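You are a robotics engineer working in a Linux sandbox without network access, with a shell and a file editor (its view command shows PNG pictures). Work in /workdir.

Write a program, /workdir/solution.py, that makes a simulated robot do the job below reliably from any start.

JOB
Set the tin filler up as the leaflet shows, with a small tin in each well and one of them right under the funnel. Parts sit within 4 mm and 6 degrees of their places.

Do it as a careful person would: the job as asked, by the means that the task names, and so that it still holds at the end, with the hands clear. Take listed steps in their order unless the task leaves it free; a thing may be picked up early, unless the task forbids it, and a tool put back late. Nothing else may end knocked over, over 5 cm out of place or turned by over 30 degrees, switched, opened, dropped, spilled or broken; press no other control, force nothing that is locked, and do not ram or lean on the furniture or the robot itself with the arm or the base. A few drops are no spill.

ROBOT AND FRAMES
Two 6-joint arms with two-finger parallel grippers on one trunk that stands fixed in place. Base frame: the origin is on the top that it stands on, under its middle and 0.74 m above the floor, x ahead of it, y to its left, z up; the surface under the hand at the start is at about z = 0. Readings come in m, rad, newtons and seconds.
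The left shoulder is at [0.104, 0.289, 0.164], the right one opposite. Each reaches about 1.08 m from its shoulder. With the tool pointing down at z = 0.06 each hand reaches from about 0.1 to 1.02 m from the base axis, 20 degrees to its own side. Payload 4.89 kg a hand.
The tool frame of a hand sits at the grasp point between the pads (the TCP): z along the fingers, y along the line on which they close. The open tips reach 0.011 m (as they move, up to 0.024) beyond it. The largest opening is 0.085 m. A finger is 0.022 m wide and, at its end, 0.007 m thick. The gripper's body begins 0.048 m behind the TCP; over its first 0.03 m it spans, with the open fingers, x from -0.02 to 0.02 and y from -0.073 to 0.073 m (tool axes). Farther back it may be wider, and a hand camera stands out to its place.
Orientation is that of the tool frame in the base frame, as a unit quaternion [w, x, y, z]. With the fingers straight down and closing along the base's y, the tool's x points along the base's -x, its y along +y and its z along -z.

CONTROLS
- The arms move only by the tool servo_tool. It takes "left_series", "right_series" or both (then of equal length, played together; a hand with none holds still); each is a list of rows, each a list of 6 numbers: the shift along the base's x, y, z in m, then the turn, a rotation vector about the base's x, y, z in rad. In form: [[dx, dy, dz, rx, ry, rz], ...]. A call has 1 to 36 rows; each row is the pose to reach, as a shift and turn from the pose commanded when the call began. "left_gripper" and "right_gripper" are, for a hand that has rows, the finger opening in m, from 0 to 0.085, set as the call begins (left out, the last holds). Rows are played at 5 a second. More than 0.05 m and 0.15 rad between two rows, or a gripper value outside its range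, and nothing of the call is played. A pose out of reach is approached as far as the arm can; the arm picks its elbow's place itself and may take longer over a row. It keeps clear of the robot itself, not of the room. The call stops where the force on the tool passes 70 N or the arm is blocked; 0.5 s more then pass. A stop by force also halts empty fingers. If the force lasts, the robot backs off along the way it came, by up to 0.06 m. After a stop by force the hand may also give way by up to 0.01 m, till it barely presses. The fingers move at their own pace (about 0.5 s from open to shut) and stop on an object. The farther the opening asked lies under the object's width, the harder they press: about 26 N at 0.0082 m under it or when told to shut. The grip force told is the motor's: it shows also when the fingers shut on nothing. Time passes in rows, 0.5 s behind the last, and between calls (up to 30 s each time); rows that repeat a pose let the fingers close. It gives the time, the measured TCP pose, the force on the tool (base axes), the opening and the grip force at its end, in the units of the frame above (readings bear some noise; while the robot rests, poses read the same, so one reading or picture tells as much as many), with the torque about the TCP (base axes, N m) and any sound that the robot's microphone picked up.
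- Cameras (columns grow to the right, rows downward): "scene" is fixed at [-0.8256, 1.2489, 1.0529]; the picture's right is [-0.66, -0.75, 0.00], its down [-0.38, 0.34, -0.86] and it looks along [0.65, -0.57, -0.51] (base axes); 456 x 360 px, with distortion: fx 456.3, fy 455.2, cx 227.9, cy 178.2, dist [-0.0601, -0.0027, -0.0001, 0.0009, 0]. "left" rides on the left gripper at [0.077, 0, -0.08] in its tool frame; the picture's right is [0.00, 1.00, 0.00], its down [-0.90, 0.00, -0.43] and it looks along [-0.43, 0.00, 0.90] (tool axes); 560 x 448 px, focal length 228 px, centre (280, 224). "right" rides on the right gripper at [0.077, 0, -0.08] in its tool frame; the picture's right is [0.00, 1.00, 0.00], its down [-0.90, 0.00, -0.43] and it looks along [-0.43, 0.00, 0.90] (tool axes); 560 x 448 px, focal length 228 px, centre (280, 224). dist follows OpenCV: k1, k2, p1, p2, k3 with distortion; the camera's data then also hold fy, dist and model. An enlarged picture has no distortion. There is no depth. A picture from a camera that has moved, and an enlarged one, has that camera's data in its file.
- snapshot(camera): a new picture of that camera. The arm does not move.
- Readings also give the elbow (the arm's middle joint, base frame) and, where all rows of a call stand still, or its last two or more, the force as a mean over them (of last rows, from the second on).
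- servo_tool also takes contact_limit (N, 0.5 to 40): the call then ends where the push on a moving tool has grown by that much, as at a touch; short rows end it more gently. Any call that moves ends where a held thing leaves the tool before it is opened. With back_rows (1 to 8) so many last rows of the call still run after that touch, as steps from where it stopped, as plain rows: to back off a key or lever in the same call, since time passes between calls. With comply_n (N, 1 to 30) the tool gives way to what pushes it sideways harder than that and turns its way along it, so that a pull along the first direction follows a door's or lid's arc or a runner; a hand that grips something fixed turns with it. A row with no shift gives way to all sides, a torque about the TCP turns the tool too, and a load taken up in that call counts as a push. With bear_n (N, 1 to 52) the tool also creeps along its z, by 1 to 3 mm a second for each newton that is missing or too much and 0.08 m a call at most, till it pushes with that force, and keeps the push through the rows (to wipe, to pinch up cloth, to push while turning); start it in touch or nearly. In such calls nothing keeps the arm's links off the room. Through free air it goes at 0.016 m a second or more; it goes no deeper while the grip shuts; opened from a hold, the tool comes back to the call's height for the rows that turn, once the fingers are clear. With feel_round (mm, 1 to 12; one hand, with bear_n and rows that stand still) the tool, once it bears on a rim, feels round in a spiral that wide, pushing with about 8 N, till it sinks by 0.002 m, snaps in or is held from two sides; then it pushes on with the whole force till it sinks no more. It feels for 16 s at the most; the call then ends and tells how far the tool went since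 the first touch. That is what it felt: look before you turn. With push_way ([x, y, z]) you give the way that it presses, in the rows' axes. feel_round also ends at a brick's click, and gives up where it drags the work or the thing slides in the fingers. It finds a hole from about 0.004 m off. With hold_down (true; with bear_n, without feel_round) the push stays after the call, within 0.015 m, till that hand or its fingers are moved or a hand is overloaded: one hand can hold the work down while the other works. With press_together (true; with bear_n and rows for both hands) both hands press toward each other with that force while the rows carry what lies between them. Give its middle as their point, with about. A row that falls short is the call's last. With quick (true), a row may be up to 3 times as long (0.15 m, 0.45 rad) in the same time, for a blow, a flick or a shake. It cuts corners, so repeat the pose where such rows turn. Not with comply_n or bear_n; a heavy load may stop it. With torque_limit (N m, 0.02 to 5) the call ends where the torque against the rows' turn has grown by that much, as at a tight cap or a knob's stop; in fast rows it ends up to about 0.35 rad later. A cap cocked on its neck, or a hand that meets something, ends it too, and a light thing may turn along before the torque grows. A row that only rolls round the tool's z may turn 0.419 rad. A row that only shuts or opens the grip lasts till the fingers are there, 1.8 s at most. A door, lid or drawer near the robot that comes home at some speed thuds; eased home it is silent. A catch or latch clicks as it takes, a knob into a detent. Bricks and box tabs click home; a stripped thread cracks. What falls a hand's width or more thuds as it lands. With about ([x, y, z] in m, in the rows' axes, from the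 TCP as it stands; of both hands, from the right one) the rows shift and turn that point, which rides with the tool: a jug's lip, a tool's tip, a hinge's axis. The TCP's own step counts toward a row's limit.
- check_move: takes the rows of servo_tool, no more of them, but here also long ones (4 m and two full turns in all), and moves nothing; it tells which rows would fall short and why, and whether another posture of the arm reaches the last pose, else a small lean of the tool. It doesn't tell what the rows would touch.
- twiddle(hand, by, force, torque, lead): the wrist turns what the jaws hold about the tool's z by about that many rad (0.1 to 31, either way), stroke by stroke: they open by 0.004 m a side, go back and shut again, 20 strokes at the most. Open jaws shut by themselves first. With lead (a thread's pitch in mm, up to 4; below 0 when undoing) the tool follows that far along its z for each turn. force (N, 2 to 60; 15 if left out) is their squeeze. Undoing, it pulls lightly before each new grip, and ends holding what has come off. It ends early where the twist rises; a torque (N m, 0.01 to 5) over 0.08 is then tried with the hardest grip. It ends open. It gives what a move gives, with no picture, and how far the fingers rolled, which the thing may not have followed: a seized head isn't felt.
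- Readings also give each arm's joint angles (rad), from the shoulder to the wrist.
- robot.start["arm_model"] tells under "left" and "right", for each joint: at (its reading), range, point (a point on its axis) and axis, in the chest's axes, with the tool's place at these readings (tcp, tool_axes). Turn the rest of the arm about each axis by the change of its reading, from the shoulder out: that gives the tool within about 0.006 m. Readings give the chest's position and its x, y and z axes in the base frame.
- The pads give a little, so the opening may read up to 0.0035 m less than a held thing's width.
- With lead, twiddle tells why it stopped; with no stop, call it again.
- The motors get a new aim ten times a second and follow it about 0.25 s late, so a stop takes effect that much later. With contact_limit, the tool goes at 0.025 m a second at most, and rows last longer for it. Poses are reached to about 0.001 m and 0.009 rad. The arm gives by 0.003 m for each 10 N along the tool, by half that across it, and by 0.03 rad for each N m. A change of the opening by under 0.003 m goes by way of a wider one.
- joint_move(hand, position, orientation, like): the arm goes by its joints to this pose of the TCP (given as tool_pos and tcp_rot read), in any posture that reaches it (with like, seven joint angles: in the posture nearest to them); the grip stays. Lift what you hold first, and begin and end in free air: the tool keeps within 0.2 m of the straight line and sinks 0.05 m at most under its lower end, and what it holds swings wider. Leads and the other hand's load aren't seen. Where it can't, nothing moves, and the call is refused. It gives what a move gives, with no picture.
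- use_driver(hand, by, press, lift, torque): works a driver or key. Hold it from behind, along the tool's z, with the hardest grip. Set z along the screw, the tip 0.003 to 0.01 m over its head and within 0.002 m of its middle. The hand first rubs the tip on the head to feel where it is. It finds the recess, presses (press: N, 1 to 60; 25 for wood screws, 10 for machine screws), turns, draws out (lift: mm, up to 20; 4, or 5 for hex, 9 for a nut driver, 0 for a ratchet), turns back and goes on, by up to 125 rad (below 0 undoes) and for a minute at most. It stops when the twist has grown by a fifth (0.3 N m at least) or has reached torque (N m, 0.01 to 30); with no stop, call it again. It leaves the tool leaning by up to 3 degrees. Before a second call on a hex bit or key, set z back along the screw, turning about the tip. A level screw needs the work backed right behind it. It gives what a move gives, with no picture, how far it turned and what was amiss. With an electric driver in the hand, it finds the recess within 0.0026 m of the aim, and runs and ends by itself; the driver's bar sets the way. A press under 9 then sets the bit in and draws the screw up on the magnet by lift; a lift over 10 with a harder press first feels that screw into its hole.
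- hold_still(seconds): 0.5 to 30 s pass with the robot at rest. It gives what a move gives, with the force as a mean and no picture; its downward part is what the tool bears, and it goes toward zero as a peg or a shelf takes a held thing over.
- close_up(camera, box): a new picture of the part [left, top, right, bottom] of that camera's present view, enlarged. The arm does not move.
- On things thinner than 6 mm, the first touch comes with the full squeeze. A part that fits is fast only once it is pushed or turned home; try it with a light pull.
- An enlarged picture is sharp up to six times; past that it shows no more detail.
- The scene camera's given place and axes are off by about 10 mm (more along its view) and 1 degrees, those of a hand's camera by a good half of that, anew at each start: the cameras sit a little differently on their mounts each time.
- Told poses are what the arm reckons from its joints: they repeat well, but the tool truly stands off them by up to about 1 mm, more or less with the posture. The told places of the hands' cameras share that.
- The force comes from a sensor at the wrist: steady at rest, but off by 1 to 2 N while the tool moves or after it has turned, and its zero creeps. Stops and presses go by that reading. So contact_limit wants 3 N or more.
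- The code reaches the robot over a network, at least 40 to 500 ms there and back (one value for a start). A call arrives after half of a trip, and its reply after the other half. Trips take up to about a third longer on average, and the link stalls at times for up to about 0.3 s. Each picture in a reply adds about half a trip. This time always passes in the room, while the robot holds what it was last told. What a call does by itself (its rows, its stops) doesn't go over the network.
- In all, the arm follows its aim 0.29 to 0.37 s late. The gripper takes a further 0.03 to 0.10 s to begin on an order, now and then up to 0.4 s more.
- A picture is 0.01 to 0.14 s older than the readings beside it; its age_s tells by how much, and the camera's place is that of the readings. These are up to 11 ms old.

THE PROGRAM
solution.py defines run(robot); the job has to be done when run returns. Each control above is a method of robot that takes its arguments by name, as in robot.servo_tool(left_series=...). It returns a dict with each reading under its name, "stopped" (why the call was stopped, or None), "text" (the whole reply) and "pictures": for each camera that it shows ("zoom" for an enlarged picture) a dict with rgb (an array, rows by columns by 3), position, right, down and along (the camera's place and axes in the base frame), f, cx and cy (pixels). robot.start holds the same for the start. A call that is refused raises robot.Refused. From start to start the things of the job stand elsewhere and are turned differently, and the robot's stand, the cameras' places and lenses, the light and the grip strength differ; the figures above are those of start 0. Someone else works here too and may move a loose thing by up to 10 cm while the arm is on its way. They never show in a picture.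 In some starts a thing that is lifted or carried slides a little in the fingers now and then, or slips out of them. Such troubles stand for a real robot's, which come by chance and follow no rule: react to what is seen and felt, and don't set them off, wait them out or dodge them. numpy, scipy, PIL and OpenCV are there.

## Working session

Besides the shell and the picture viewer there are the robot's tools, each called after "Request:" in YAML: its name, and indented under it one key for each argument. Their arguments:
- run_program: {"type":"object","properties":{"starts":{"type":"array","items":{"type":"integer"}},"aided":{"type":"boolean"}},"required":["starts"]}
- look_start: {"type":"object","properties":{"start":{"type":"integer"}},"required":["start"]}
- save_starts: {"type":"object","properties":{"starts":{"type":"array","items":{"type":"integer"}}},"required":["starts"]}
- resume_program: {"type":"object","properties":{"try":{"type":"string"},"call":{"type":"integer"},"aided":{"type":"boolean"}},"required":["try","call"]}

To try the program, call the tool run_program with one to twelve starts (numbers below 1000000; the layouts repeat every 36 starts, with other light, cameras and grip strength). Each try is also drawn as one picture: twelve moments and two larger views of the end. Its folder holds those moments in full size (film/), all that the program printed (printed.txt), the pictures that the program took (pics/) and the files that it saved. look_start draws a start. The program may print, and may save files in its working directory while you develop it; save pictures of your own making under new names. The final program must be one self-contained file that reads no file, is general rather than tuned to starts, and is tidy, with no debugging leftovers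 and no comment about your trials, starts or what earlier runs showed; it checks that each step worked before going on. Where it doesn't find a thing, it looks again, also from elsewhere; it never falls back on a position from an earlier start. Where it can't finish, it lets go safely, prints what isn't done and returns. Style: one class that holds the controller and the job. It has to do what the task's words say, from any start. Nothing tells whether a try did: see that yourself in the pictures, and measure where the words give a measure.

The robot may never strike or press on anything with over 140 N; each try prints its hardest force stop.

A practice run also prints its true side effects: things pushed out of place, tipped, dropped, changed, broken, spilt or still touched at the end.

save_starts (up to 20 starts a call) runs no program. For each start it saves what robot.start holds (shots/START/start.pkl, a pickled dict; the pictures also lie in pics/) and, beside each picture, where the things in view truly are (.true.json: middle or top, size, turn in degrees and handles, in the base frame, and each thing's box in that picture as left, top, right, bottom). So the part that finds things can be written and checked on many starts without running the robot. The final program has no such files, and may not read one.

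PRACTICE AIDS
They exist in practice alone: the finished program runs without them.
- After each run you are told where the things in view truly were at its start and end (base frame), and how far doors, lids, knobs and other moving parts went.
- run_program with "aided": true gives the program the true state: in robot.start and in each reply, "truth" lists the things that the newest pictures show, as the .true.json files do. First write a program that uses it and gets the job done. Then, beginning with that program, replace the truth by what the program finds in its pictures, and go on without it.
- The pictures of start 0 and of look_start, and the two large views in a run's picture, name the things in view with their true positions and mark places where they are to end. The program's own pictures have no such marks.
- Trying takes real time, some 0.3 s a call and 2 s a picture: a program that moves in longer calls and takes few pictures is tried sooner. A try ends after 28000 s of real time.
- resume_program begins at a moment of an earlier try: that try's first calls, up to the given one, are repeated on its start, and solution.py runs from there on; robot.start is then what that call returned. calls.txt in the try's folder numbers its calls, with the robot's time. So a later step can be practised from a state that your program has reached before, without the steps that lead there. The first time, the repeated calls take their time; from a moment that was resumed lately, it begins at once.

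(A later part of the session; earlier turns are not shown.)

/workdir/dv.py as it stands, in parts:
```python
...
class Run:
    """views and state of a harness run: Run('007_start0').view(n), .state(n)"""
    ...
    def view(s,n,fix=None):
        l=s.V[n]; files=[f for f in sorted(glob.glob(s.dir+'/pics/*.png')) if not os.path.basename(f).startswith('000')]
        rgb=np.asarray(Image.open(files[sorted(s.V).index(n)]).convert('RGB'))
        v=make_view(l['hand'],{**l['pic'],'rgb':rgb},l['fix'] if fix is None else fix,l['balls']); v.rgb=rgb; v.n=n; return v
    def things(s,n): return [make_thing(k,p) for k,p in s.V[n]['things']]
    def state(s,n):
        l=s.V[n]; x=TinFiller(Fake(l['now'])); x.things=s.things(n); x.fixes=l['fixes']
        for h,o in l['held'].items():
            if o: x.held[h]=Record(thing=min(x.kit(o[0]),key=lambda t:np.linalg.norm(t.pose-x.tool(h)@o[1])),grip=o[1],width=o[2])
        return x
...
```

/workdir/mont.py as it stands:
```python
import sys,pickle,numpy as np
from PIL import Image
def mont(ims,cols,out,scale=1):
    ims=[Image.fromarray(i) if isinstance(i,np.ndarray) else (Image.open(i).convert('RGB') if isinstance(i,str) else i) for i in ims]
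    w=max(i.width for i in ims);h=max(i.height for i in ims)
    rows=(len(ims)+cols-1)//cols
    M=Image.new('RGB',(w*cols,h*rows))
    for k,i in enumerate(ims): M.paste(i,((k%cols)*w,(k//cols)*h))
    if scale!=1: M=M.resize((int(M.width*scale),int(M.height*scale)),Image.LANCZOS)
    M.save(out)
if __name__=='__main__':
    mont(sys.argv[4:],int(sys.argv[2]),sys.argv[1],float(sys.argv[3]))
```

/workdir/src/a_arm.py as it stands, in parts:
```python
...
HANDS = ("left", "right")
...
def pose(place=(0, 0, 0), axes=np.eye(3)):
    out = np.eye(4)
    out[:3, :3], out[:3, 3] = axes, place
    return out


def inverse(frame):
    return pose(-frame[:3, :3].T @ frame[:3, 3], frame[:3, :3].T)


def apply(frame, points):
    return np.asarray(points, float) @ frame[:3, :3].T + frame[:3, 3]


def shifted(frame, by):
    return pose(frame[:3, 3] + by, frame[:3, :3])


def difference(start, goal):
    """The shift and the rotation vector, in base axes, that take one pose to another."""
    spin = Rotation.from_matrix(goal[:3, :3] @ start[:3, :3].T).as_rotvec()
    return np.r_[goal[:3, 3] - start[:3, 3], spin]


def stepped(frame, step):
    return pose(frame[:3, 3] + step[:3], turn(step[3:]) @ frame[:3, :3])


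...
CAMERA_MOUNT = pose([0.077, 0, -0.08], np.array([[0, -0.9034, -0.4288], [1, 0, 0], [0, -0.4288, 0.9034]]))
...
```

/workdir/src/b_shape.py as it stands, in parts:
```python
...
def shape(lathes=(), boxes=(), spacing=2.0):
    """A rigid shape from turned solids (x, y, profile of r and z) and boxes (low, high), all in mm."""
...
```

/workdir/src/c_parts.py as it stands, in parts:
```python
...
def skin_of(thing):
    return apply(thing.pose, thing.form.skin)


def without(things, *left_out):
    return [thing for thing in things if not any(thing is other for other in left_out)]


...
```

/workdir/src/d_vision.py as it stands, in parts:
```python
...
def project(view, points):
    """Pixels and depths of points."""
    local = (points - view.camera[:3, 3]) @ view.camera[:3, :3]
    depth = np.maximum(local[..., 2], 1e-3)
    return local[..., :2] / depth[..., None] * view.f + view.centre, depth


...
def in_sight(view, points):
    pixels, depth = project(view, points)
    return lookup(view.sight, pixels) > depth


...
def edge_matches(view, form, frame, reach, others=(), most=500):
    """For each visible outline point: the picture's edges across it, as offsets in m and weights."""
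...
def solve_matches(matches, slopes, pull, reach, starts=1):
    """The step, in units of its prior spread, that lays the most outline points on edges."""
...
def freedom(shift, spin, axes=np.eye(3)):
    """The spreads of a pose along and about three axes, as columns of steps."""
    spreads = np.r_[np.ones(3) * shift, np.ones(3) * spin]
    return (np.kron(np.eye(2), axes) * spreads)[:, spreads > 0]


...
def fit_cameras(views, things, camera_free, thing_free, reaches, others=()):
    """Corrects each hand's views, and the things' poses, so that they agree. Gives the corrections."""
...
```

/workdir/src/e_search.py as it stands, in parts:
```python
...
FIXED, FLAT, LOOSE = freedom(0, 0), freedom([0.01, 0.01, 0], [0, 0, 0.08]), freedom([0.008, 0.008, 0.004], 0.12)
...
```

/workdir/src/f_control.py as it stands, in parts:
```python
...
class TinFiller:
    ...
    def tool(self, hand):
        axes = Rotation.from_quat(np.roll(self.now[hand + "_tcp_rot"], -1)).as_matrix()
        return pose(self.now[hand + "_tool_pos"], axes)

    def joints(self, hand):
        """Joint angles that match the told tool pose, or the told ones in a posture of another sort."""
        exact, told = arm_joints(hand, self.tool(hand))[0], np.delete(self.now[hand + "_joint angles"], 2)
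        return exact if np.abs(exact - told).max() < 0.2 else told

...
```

```bash
cd /workdir && export OMP_NUM_THREADS=1; cat > t9.py <<'E'
from dv import *
import copy
for s in sys.argv[1:]:
    R=Run(f'009_start{s}'); al=sorted(R.V); later=[n for n in al if R.V[n]['things']]
    th=R.things(later[0]); fx=R.V[later[0]]['fixes']; anch=[t for t in th if t.kind in('base','grey tray')]
    prev=None
    for n in [n for n in al if R.V[n]['hand']=='right' and n<250]:
        v=R.view(n,fx['right']); oth=[t for t in R.things(max(n,later[0])) if t.kind not in('base','grey tray')]
        pts=np.concatenate([skin_of(a) for a in anch]); pts=pts[in_sight(v,pts)]
        if len(pts)<1500 or (prev is not None and np.abs(prev-v.camera).max()<0.01): continue
        c=v.camera.copy(); prev=c; fit_cameras([v],anch,freedom(0.002,0.004),FIXED,(0.005,0.003,0.0012),oth)
        m=pts.mean(0); e=apply(v.camera@inverse(c),m)-m
        T=R.state(n).tool('right'); told=c@inverse(fx['right'])
        print(n,round(v.f),'shift cam',(e@c[:3,:3]*1000).round(1),'world',(e*1000).round(1),'q',R.state(n).joints('right').round(1),(difference(CAMERA_MOUNT,inverse(T)@told)*1000).round(0))
E
python3 t9.py 10
```

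```text
28 228 shift cam [-0.9 -0.7 -0.6] world [-0.9 -0.9  0.2] q [-0.2 -0.2  1.8  1.6  1.6 -0.2] [ 0.  0.  0.  0. -4. -2.]
31 228 shift cam [-1.1 -0.2  1.4] world [ 0.2  1.2 -1.3] q [ 0.2 -0.4  2.   1.5  1.6 -2.4] [-1. -0. -0. -2. -2. -1.]
36 228 shift cam [-1.2 -0.2  0.3] world [ 1.2 -0.  -0.4] q [ 0.9 -0.   1.6  1.6  1.6 -0.7] [-1.  1. -0.  1. -0. -2.]
41 228 shift cam [0.7 0.2 0.6] world [ 0.7 -0.2 -0.4] q [1.  0.3 1.3 1.6 1.6 2.3] [ 1. -0. -0. -0. -3. -3.]
58 230 shift cam [-1.6  0.7 -0.3] world [ 1.2 -1.2  0.6] q [0.8 0.3 1.9 2.1 1.6 0.3] [-0.  0. -0. -1. -1. -2.]
61 233 shift cam [-1.7  0.8 -0.5] world [ 1.2 -1.3  0.8] q [0.8 0.3 1.9 2.2 1.6 0.3] [-0.  0. -0. -1. -1. -0.]
67 365 shift cam [-1.6  0.8 -0.5] world [ 1.2 -1.2  0.8] q [0.8 0.2 1.8 2.1 1.6 0.3] [-0.  0. -1. -1. -1. -2.]
84 828 shift cam [-0.1  0.  -1.9] world [ 1.3 -0.6  1.3] q [ 0.3  0.2  1.7  1.6  1.3 -2.3] [-1. -0. -0. -1.  0. -2.]
109 843 shift cam [-1.1 -0.1 -1.1] world [ 1.1 -0.9  0.6] q [ 0.2 -0.2  2.1  2.1  1.2 -1.3] [-1.  0. -0.  1.  0. -3.]
136 822 shift cam [-0.2 -0.1 -0.8] world [0.6 0.2 0.5] q [ 0.6  0.6  1.1  1.3  1.4 -2.6] [-0. -0. -0. -2. -1.  1.]
153 507 shift cam [-2.8  0.2 -0.3] world [ 2.7 -0.5  0.3] q [ 1.   0.4  2.   3.1  1.2 -0.4] [-0.  0.  0. -2.  0. -1.]
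155 441 shift cam [-2.5  0.4 -0. ] world [ 2.5 -0.1  0.3] q [ 1.   0.6  2.   3.3  1.2 -0.4] [-0.  0.  0. -2.  0. -1.]
161 286 shift cam [-2.5 -0.1 -0.8] world [ 2.2 -1.4  0.2] q [ 0.7  0.3  2.1  3.1  1.1 -0.5] [-1.  0.  0. -1. -1. -2.]
164 333 shift cam [-2.3  0.3 -1. ] world [ 2.  -1.4  0.6] q [ 0.7  0.4  2.1  3.2  1.1 -0.5] [-1.  0.  0. -2. -0. -1.]
170 383 shift cam [-2.5  0.4 -0.8] world [ 2.3 -1.2  0.6] q [ 0.7  0.4  2.1  3.1  1.1 -0.5] [-0.  0.  0. -3. -2. -3.]
179 510 shift cam [-3.   0.2  0. ] world [ 2.6 -1.4  0.2] q [1.1 0.6 1.8 3.1 1.6 0. ] [-0.  0.  0. -3. -3. -3.]
181 441 shift cam [-2.8  0.3  0.1] world [ 2.5 -1.2  0.2] q [1.1 0.7 1.8 3.2 1.6 0. ] [-0.  1.  0. -0. -2. -1.]
187 286 shift cam [-2.2  0.1  0.7] world [ 0.6 -2.2 -0.1] q [0.8 0.1 2.3 3.  2.1 0.7] [ 0.  0. -0. -2. -3. -2.]
190 334 shift cam [-2.2  0.6  0.3] world [ 0.4 -2.2  0.4] q [0.8 0.2 2.4 3.2 2.1 0.7] [ 0.  0. -0.  1. -3. -1.]
196 380 shift cam [-2.5  0.6  0.3] world [ 0.4 -2.5  0.4] q [0.8 0.2 2.4 3.1 2.1 0.7] [ 0.  1. -1. -1. -1. -1.]
201 377 shift cam [-1.7  0.4 -0.3] world [-0.  -1.7  0.5] q [1.  0.1 2.  2.3 1.9 1. ] [ 0.  0. -0. -0. -3. -3.]
203 376 shift cam [-1.  -0.2 -1.2] world [ 1.3 -0.4  0.7] q [ 0.4  0.1  1.9  2.   1.2 -1.7] [-1. -0. -0.  1. -1. -2.]
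219 443 shift cam [-1.7 -0.2 -1.1] world [ 1.7 -1.   0.6] q [ 0.2 -0.2  1.9  1.8  1.2 -1.3] [-1.  1. -0.  1. -1. -2.]
235 603 shift cam [-2.3 -0.5  0.1] world [ 1.7 -1.5  0.7] q [ 1.1  0.4  1.8  2.7  2.1 -0.1] [-0.  0. -0. -3. -4. -3.]
239 408 shift cam [-2.   0.6 -0.1] world [ 0.2 -2.   0.6] q [1.2 0.2 2.1 2.6 2.2 1.1] [ 0.  1. -0.  0. -2. -2.]
241 378 shift cam [-1.7 -0.  -1.1] world [ 1.7 -0.9  0.7] q [ 0.4 -0.   2.1  2.3  1.2 -1.1] [-0.  1. -0.  1. -2. -2.]
```

```bash
cd /workdir && export OMP_NUM_THREADS=1; cat > t9.py <<'E'
from dv import *
import copy
def fit2(views, things, camera_free, thing_free, reaches, arm=0.001):
    count = thing_free.shape[1]
    gone, fixes = np.zeros(18 + count * len(things)), {hand: np.eye(4) for hand in HANDS}
    for reach in reaches:
        matches, slopes = [], []
        for view, (number, thing) in itertools.product(views, enumerate(things)):
            match = edge_matches(view, thing.form, thing.pose, reach, without(things, thing), 300)
            if match:
                rows = np.zeros((len(match.points), len(gone)))
                local, normals = apply(inverse(view.camera), match.points), match.normals @ view.camera[:3, :3]
                first = 9 * HANDS.index(view.hand)
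                rows[:, first:first + 9] = -np.c_[np.c_[normals, np.cross(local, normals)] @ camera_free, match.normals*arm]
                first, levers = 18 + count * number, match.points - thing.pose[:3, 3]
                rows[:, first:first + count] = np.c_[match.normals, np.cross(levers, match.normals)] @ thing_free
                matches.append(match); slopes.append(rows)
        step = solve_matches(matches, np.concatenate(slopes), gone, reach); gone += step
        P=dict(zip(HANDS, step[:18].reshape(2, 9)))
        moves = {hand: stepped(np.eye(4), camera_free @ P[hand][:6]) for hand in HANDS}
        fixes = {hand: fixes[hand] @ moves[hand] for hand in HANDS}
        for thing, part in zip(things, step[18:].reshape(len(things), count)): thing.pose = stepped(thing.pose, thing_free @ part)
        for view in views: view.camera = shifted(view.camera @ moves[view.hand],P[view.hand][6:]*arm)
    return fixes,dict(zip(HANDS,gone[:18].reshape(2,9)[:,6:]*arm))
def resid(R,ns,fx,off,anch):
    out={h:[] for h in HANDS}
    for n in ns:
        v=R.view(n,fx[R.V[n]['hand']]); v.camera=shifted(v.camera,off[v.hand]); oth=[t for t in R.things(n) if t.kind not in('base','grey tray')]
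        pts=np.concatenate([skin_of(a) for a in anch]); pts=pts[in_sight(v,pts)]
        if len(pts)<1500: continue
        p0,d=project(v,pts); fit_cameras([v],anch,freedom(0.002,0.004),FIXED,(0.005,0.003,0.0012),oth); p1,_=project(v,pts)
        out[v.hand].append((np.linalg.norm(p1-p0,axis=1)*d/v.f).mean()*1000)
    return ' '.join(f'{h[0]} {np.mean(o):.2f}/{np.max(o):.2f}({len(o)})' for h,o in out.items() if o)
for s in sys.argv[1:]:
    R=Run(f'009_start{s}'); al=sorted(R.V); ns=[n for n in al if not R.V[n]['things']]; later=[n for n in al if R.V[n]['things'] and n<260]
    th=R.things(later[0]); fx=R.V[later[0]]['fixes']; anch=[t for t in th if t.kind in('base','grey tray')]; test=later[1::3]
    print(s,'as run',resid(R,test,fx,{h:0 for h in HANDS},anch),*[difference(np.eye(4),fx[h])*1000//1 for h in HANDS])
    for name,extra in (('offs',[]),('+later',later[0:24:3])):
        V=[R.view(n,fx[R.V[n]['hand']]) for n in ns+extra]; a=copy.deepcopy(anch)
        d,off=fit2(V,a,freedom([0.004,0.004,0.01],0.008),FLAT,(0.006,0.004,0.003,0.002,0.002,0.0015)); f2={h:fx[h]@d[h] for h in HANDS}
        print('  ',name,resid(R,test,f2,off,a),*[difference(np.eye(4),f2[h])*1000//1 for h in HANDS],*[(off[h]*1000).round(1) for h in HANDS],flush=True)
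E
python3 t9.py 0 7 8 > p1.txt & python3 t9.py 10 15 26; wait; cat p1.txt
```

```text
10 as run l 0.54/0.90(11) r 1.93/2.96(11) [ -1.  -2.   5.   7. -14.   2.] [ 4. -1.  3. -7. -4.  5.]
   offs l 0.57/0.83(11) r 0.82/1.16(11) [ -1.  -1.   4.   8. -14.   1.] [ 3. -1.  3. -6. -2.  3.] [-0.6  0.3 -0.2] [ 0.6 -0.3  0.1]
   +later l 0.46/0.78(11) r 0.88/1.55(11) [ -1.  -2.   5.   8. -14.   1.] [ 3. -2.  4. -6. -2.  3.] [-0.6  0.4  0.4] [ 0.6 -0.4  1.4]
15 as run l 0.62/1.00(11) r 1.46/2.54(9) [ 3.  0.  6.  6.  5. -6.] [ -2.   0.   4. -10.   1.   0.]
   offs l 0.59/1.03(11) r 0.56/0.73(9) [ 3.  0.  6.  5.  5. -6.] [-1.  1.  4. -8.  0.  3.] [ 0.6 -0.2 -0. ] [-0.6  0.2 -0.1]
   +later l 0.69/1.35(11) r 0.48/0.71(9) [ 3.  0.  5.  5.  5. -6.] [-1.  1.  3. -9.  0.  4.] [ 0.6 -0.2 -0.6] [-0.6  0.2 -0.7]
26 as run l 0.70/1.11(11) r 0.58/0.81(9) [ 0. -2. -3.  3. -5.  4.] [ 5. -4. 12. -8.  1. -1.]
   offs l 0.53/0.88(11) r 0.53/0.82(9) [-1. -3. -4.  2. -4.  4.] [ 5. -4. 13. -8.  2.  0.] [-0.  -0.5 -0.1] [0.  0.5 0. ]
   +later l 0.39/0.76(11) r 0.44/0.69(9) [ 0. -3. -3.  2. -5.  4.] [ 5. -4. 14. -8.  2.  0.] [-0.  -0.4  0.6] [0.  0.4 1.1]
0 as run l 0.61/1.01(17) r 0.67/0.92(7) [ 4. -7. -4.  7.  7. -7.] [-4.  6.  3. -3.  1. -1.]
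   offs l 0.48/1.02(17) r 0.39/0.53(7) [ 4. -8. -4.  6.  7. -6.] [-4.  6.  3. -4.  2. -1.] [-0.2 -0.4  0.1] [ 0.2  0.4 -0. ]
   +later l 0.42/0.94(17) r 0.49/0.78(7) [ 4. -8. -3.  6.  7. -6.] [-4.  6.  4. -3.  2. -1.] [-0.2 -0.4  1.1] [0.2 0.4 0.7]
7 as run l 0.84/1.52(9) r 1.93/3.20(10) [ 3. -4. 11.  3. 15. -5.] [ -3.  -2.   6. -12.   8.  -3.]
   offs l 0.53/0.90(9) r 0.65/0.99(10) [ 3. -3. 11.  4. 14. -5.] [-2.  1.  5. -5.  5. -4.] [-0.   0.8  0.2] [ 0.  -0.8 -0.1]
   +later l 0.44/0.76(9) r 0.57/0.90(10) [ 4. -4. 11.  4. 14. -5.] [-2.  2.  6. -3.  5. -5.] [-0.1  0.8  0.3] [ 0.1 -0.8 -0.1]
8 as run l 0.75/1.22(8) r 0.90/1.48(9) [  4.   2. -18.   2.   2.   9.] [ 1.  2.  0.  4. 11.  0.]
   offs l 0.52/1.29(8) r 0.88/1.34(9) [  4.   2. -18.   3.   2.   9.] [2. 2. 0. 4. 9. 1.] [ 0.4  0.1 -0.3] [-0.4 -0.1  0. ]
   +later l 0.50/1.42(8) r 0.75/1.17(9) [  4.   2. -18.   3.   2.   9.] [ 2.  3.  0.  5. 10.  1.] [0.4 0.2 0.1] [-0.4 -0.2 -0.1]
```

```bash
cd /workdir && wc -l src/*.py dev_tail.py build.py t9.py && cat build.py && cat src/a_arm.py src/b_shape.py
```

```text
  210 src/a_arm.py
   81 src/b_shape.py
  100 src/c_parts.py
  187 src/d_vision.py
  192 src/e_search.py
  290 src/f_control.py
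  203 src/g_look.py
  286 src/h_job.py
   84 dev_tail.py
    4 build.py
   41 t9.py
 1678 total
import sys,glob
parts=[open(f).read() for f in sorted(glob.glob('/workdir/src/*.py'))]+[open(f).read() for f in sys.argv[1:]]
open('/workdir/solution.py','w').write(''.join(parts))
import py_compile; py_compile.compile('/workdir/solution.py',doraise=True)
"""Sets up the tin filler: turntable, three tins, two posts, bridge, funnel, plunger."""
import itertools
from types import SimpleNamespace as Record

import cv2
import numpy as np
from scipy.spatial import cKDTree
from scipy.spatial.distance import cdist
from scipy.spatial.transform import Rotation

# ---------------------------------------------------------------- poses (4 x 4 matrices)

HANDS = ("left", "right")
OTHER = {"left": "right", "right": "left"}
EX, EY, UP = np.eye(3)


def unit(v):
    return v / np.maximum(np.linalg.norm(v, axis=-1, keepdims=True), 1e-12)


def turn(rotvec):
    return Rotation.from_rotvec(rotvec).as_matrix()


def pose(place=(0, 0, 0), axes=np.eye(3)):
    out = np.eye(4)
    out[:3, :3], out[:3, 3] = axes, place
    return out


def inverse(frame):
    return pose(-frame[:3, :3].T @ frame[:3, 3], frame[:3, :3].T)


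def apply(frame, points):
    return np.asarray(points, float) @ frame[:3, :3].T + frame[:3, 3]


def shifted(frame, by):
    return pose(frame[:3, 3] + by, frame[:3, :3])


def difference(start, goal):
    """The shift and the rotation vector, in base axes, that take one pose to another."""
    spin = Rotation.from_matrix(goal[:3, :3] @ start[:3, :3].T).as_rotvec()
    return np.r_[goal[:3, 3] - start[:3, 3], spin]


def stepped(frame, step):
    return pose(frame[:3, 3] + step[:3], turn(step[3:]) @ frame[:3, :3])


def swing(a, b):
    """The shortest rotation that takes direction a to direction b."""
    axis = np.cross(a, b)
    if np.linalg.norm(axis) < 1e-9:
        axis = np.cross(a, EY if abs(a[1]) < 0.9 else EX) * 1e-9
    return turn(unit(axis) * np.arctan2(np.linalg.norm(axis), np.dot(a, b)))


def heading(angle):
    return np.array([np.cos(angle), np.sin(angle), 0.0])


def tilt_of(frame):
    return np.arccos(np.clip(frame[2, 2], -1, 1))


def yaw_of(frame):
    return np.arctan2(frame[1, 0], frame[0, 0])


def tool_down(yaw=0.0, pitch=0.0):
    """Tool axes: fingers down, the camera facing along yaw, the fingers pitched towards there."""
    return turn(UP * yaw) @ turn(-EY * pitch) @ np.diag([-1.0, 1.0, -1.0])


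def apart(a, b, distance, angle):
    """How far two poses differ, in units of a distance or of an angle, whichever gives more."""
    step = difference(a, b)
    return max(np.linalg.norm(step[:3]) / distance, np.linalg.norm(step[3:]) / angle)


# ---------------------------------------------------------------- the arms

ARM_FOOT = np.array([0.06, -0.42, 0.164])  # the right arm; the left one is its mirror image
UPPER_ARM, FOREARM, WRIST_SIDE, WRIST_LINK, HAND_LENGTH = 0.425, 0.392, 0.134, 0.1, 0.242
JOINT_LOW = np.array([-1.7, -1.3, 0.3, -1.0, 0.4, -2.95])
JOINT_HIGH = np.array([1.9, 1.8, 2.78, 4.6, 2.74, 2.95])
MAST = [((0, 0, -0.01), (0, 0, 0.02), 0.055), ((0, 0, 0.07), (-0.12, 0, 0.08), 0.045),
        ((-0.02, 0, 0.09), (-0.115, 0, 1.0), 0.035), ((-0.1, 0, 0.92), (0, 0, 1.1), 0.08)]
MAST_BALLS = np.array([[*centre, radius] for a, b, radius in MAST
                       for centre in np.linspace(a, b, int(np.linalg.norm(np.subtract(a, b)) / radius) + 2)])
OPEN = 0.085
CAMERA_MOUNT = pose([0.077, 0, -0.08], np.array([[0, -0.9034, -0.4288], [1, 0, 0], [0, -0.4288, 0.9034]]))


def mirrored(hand, frames):
    flip = np.array([1.0, -1.0 if hand == "left" else 1.0, 1.0, 1.0])
    return frames * flip[:, None] * flip


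def arm_chain(hand, joints):
    """For rows of joint angles: the tool poses, and the links as (start, end, radius)."""
    q = np.atleast_2d(joints).T[:, :, None]
    ahead, side = np.cos(q[0]) * EX + np.sin(q[0]) * EY, np.cos(q[0]) * EY - np.sin(q[0]) * EX

    def leaning(angle):
        return np.sin(angle) * ahead + np.cos(angle) * UP

    foot = ARM_FOOT + 0 * ahead
    elbow = foot + UPPER_ARM * leaning(q[1])
    wrist = elbow + FOREARM * leaning(q[1] + q[2])
    out, top = leaning(q[1] + q[2] - q[3] + np.pi / 2), leaning(q[1] + q[2] - q[3])
    knuckle = wrist + WRIST_SIDE * side
    centre = knuckle + WRIST_LINK * out
    z = np.cos(q[4]) * side - np.sin(q[4]) * top
    x = -np.cos(q[5]) * out - np.sin(q[5]) * np.cross(z, out)
    tools = np.tile(np.eye(4), (len(z), 1, 1))
    tools[:, :3] = np.stack([x, np.cross(z, x), z, centre + HAND_LENGTH * z], axis=2)
    links = [(foot - 0.15 * UP, foot - 0.12 * UP, 0.077), (foot - 0.08 * UP, foot + 0.025 * UP, 0.062),
             (foot + 0.04 * side, foot + 0.158 * side, 0.061),
             (foot + 0.138 * side, elbow + 0.138 * side, 0.052),
             (elbow + 0.02 * side, elbow + 0.155 * side, 0.06),
             (elbow + 0.007 * side, wrist + 0.007 * side, 0.042),
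             (wrist - 0.015 * side, knuckle, 0.042), (knuckle - 0.02 * out, centre, 0.042),
             (centre - 0.02 * z, centre + 0.085 * z, 0.044)]
    flip = np.array([1.0, -1.0 if hand == "left" else 1.0, 1.0])
    return mirrored(hand, tools), [(a * flip, b * flip, radius) for a, b, radius in links]


def arm_joints(hand, tools):
    """Elbow-up joint angles for tool poses; NaN where a pose is out of the arm's range."""
    tools = mirrored(hand, np.reshape(tools, (-1, 4, 4)))
    x, z = tools[:, :3, 0], tools[:, :3, 2]
    centre = tools[:, :3, 3] - HAND_LENGTH * z - ARM_FOOT
    with np.errstate(invalid="ignore", divide="ignore"):
        pan = np.arctan2(centre[:, 1], centre[:, 0]) - np.arcsin(WRIST_SIDE / np.hypot(*centre.T[:2]))
        ahead = np.stack([np.cos(pan), np.sin(pan), 0 * pan], 1)
        side = np.cross(UP, ahead)
        across = (z * side).sum(1)
        top = unit(across[:, None] * side - z)
        out = np.cross(side, top)
        roll = np.arctan2(-(x * np.cross(z, out)).sum(1), -(x * out).sum(1))
        wrist = centre - WRIST_LINK * out
        far, high = (wrist * ahead).sum(1), wrist[:, 2]
        bend = np.arccos((far ** 2 + high ** 2 - UPPER_ARM ** 2 - FOREARM ** 2) / (2 * UPPER_ARM * FOREARM))
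        lift = np.arctan2(far, high) - np.arctan2(FOREARM * np.sin(bend), UPPER_ARM + FOREARM * np.cos(bend))
        pitch = lift + bend - np.arctan2((top * ahead).sum(1), top[:, 2])
        joints = np.stack([pan, lift, bend, pitch, np.arccos(across), roll], 1)
        joints[~((joints >= JOINT_LOW) & (joints <= JOINT_HIGH)).all(1)] = np.nan
    return joints


def wrist_lead(joints):
    """How far the wrist stands ahead of the arm's foot; near zero the arm may tip into another posture."""
    _, lift, bend, pitch, _, _ = np.transpose(joints)
    return UPPER_ARM * np.sin(lift) + FOREARM * np.sin(lift + bend) + WRIST_LINK * np.cos(lift + bend - pitch)


def finger_tip(width):
    """How far the finger tips stand beyond the TCP at this opening."""
    return np.sqrt(0.0575 ** 2 - (width / 2 - 0.0057) ** 2) - 0.033


def hand_balls(width):
    """Balls (x, y, z, radius) in the tool frame that cover the gripper and its camera."""
    tip, half = finger_tip(width), width / 2
    crank = 0.67 - 0.8 * width / 0.085
    outer = (0.0306 + 0.0318 * np.cos(crank), 0.0318 * np.sin(crank) - 0.083)
    bars = [((half + 0.004, tip - 0.004), (half + 0.005, tip - 0.034), 6, (-0.007, 0, 0.007), 0.0045),
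            ((half + 0.007, tip - 0.013), (half + 0.01, tip - 0.034), 4, (-0.005, 0.005), 0.005),
            ((half + 0.0085, tip - 0.042), (half + 0.0255, tip - 0.05), 3, (-0.007, 0.007), 0.008),
            ((half + 0.0075, tip - 0.0445), (0.0132, -0.077), 6, (-0.013, 0, 0.013), 0.007),
            ((half + 0.0235, tip - 0.053), outer, 5, (-0.004, 0.004), 0.009),
            ((0.033, -0.083), outer, 3, (0,), 0.012)]
    balls = [(x, sign * y, z, radius) for a, b, count, xs, radius in bars
             for y, z in np.linspace(a, b, count) for x in xs for sign in (-1, 1)]
    balls += [(0, 0, -0.1, 0.039), (0, 0, -0.125, 0.041), (0.053, 0, -0.114, 0.018)]
    balls += [(-0.047, y, z, 0.017) for y in (-0.012, 0.012) for z in (-0.089, -0.108)]
    balls += [(0.081 + 0.9 * a, b, -0.096 + 0.43 * a, 0.018) for a in (-0.008, 0.008) for b in (-0.01, 0.01)]
    return np.array(balls)


def load_balls(form, grip):
    """Balls in the tool frame that cover a held shape."""
    points = form.skin[np.unique(np.round(form.skin / 0.014), axis=0, return_index=True)[1]]
    return np.c_[apply(grip, points), np.full(len(points), 0.008)]


def arm_balls(hand, joints, carried):
    """Centres (rows, balls, 3), radii and link numbers of balls that cover an arm and its hand."""
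    tools, links = arm_chain(hand, joints)
    centres, radii, owners = [], [], []
    for number, (a, b, radius) in enumerate(links):
        count = int(np.linalg.norm(b[0] - a[0]) / (0.6 * radius)) + 2
        centres.append(np.linspace(a, b, count, axis=1))
        radii += [radius] * count
        owners += [number] * count
    centres.append(np.einsum("nij,bj->nbi", tools[:, :3, :3], carried[:, :3]) + tools[:, None, :3, 3])
    return np.concatenate(centres, 1), np.r_[radii, carried[:, 3]], np.r_[owners, [len(links)] * len(carried)]


def link_gap(centres, radii, link):
    """The least distance, for each row, between balls and a link."""
    a, b = (np.reshape(end, (-1, 1, 3)) for end in link[:2])
    share = np.clip(((centres - a) * (b - a)).sum(2) / ((b - a) ** 2).sum(2), 0, 1)
    return (np.linalg.norm(centres - a - share[..., None] * (b - a), axis=2) - radii).min(1) - link[2]


# ---------------------------------------------------------------- shapes and their outlines


def shape(lathes=(), boxes=(), spacing=2.0):
    """A rigid shape from turned solids (x, y, profile of r and z) and boxes (low, high), all in mm."""
    points, tangents, cones, skin = [], [], [], []
    for x, y, profile in lathes:
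        for r, z in profile:
            if r > 0:
                rim = np.array([heading(a) for a in np.linspace(0, 2 * np.pi, int(6.3 * r / spacing) + 8)[1:]])
                points.append([x, y, z] + r * rim)
                tangents.append(np.cross(UP, rim))
        for a, b in zip(profile, profile[1:]):
            cones.append((x, y, *a, *b))
            for r, z in np.linspace(a, b, int(np.hypot(*np.subtract(a, b)) / 4) + 2):
                skin.append([[x, y, z] + r * heading(t) for t in np.linspace(0, 2 * np.pi, int(1.6 * r) + 2)[1:]])
    for low, high in boxes:
        ticks = [np.linspace(a, b, int((b - a) / 5) + 2) for a, b in zip(low, high)]
        grid = np.array(list(itertools.product(*ticks)))
        skin.append(grid[((grid == low) | (grid == high)).any(1)])
        corners = np.array(list(itertools.product(*zip(low, high))), float)
        for a, b in itertools.combinations(corners, 2):
            if (a != b).sum() == 1:
                points.append(np.linspace(a, b, int(np.linalg.norm(b - a) / spacing) + 2)[1:-1])
                tangents.append(np.tile(unit(b - a), (len(points[-1]), 1)))
    skin = np.concatenate(skin) / 1000
    skin = skin[np.unique(np.round(skin / 0.002), axis=0, return_index=True)[1]]
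    middle = (skin.min(0) + skin.max(0)) / 2 * (1 if boxes else UP)
    return Record(points=np.concatenate(points) / 1000, tangents=np.concatenate(tangents), skin=skin,
                  cones=np.reshape(cones, (-1, 6)) / 1000, boxes=np.reshape(boxes, (-1, 2, 3)) / 1000,
                  spacing=spacing / 1000, middle=middle, radius=np.linalg.norm(skin - middle, axis=1).max(),
                  round=len(lathes) == 1 and not boxes, sketches=None)


def blocked(form, points, eye, skip=0.0007):
    """Which points the shape hides from the eye (all in the shape's frame)."""
    rays = unit(eye - points)
    hit = np.zeros(len(points), bool)
    with np.errstate(invalid="ignore", divide="ignore"):
        if len(form.cones):
            x, y, r0, z0, r1, z1 = form.cones.T
            px, py, pz = points[:, :1] - x, points[:, 1:2] - y, points[:, 2:] - z0
            dx, dy, dz = rays.T[:, :, None]
            flat = z0 == z1
            far = -pz / dz
            radius = np.hypot(px + far * dx, py + far * dy)
            hit |= (flat & (far > skip) & ((radius - r0) * (radius - r1) < 0)).any(1)
            slope = (r1 - r0) / np.where(flat, np.nan, z1 - z0)
            here, grow = r0 - 2e-5 + slope * pz, slope * dz
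            a, b = dx ** 2 + dy ** 2 - grow ** 2, px * dx + py * dy - here * grow
            root = np.sqrt(b ** 2 - a * (px ** 2 + py ** 2 - here ** 2))
            for far in ((-b + root) / a, (-b - root) / a):
                share = (pz + far * dz) / (z1 - z0)
                hit |= ((far > skip) & (share > 0) & (share < 1)).any(1)
        for low, high in form.boxes:
            a, b = (low - points) / rays, (high - points) / rays
            enter, leave = np.fmin(a, b).max(1), np.fmax(a, b).min(1)
            hit |= (leave > skip) & (leave > enter)
    return hit


def outline(form, eye):
    """Points and tangents of the edges and contours that the eye sees (in the shape's frame)."""
    points, tangents = [form.points], [form.tangents]
    for x, y, r0, z0, r1, z1 in form.cones:
        if z1 - z0 > 0.002:
            away = max(np.hypot(eye[0] - x, eye[1] - y), 1e-9)
            cosine = (r0 + (r1 - r0) * (eye[2] - z0) / (z1 - z0)) / away
            if abs(cosine) < 1:
                count = int(np.hypot(r1 - r0, z1 - z0) / form.spacing) + 1
                share = (np.arange(count)[:, None] + 0.5) / count
                for sign in (-1, 1):
                    out = heading(np.arctan2(eye[1] - y, eye[0] - x) + sign * np.arccos(cosine))
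                    along = (r1 - r0) * out + (z1 - z0) * UP
                    points.append([x, y, z0] + r0 * out + share * along)
                    tangents.append(np.tile(unit(along), (count, 1)))
    points, tangents = np.concatenate(points), np.concatenate(tangents)
    seen = ~blocked(form, points, eye)
    return points[seen], tangents[seen]
```

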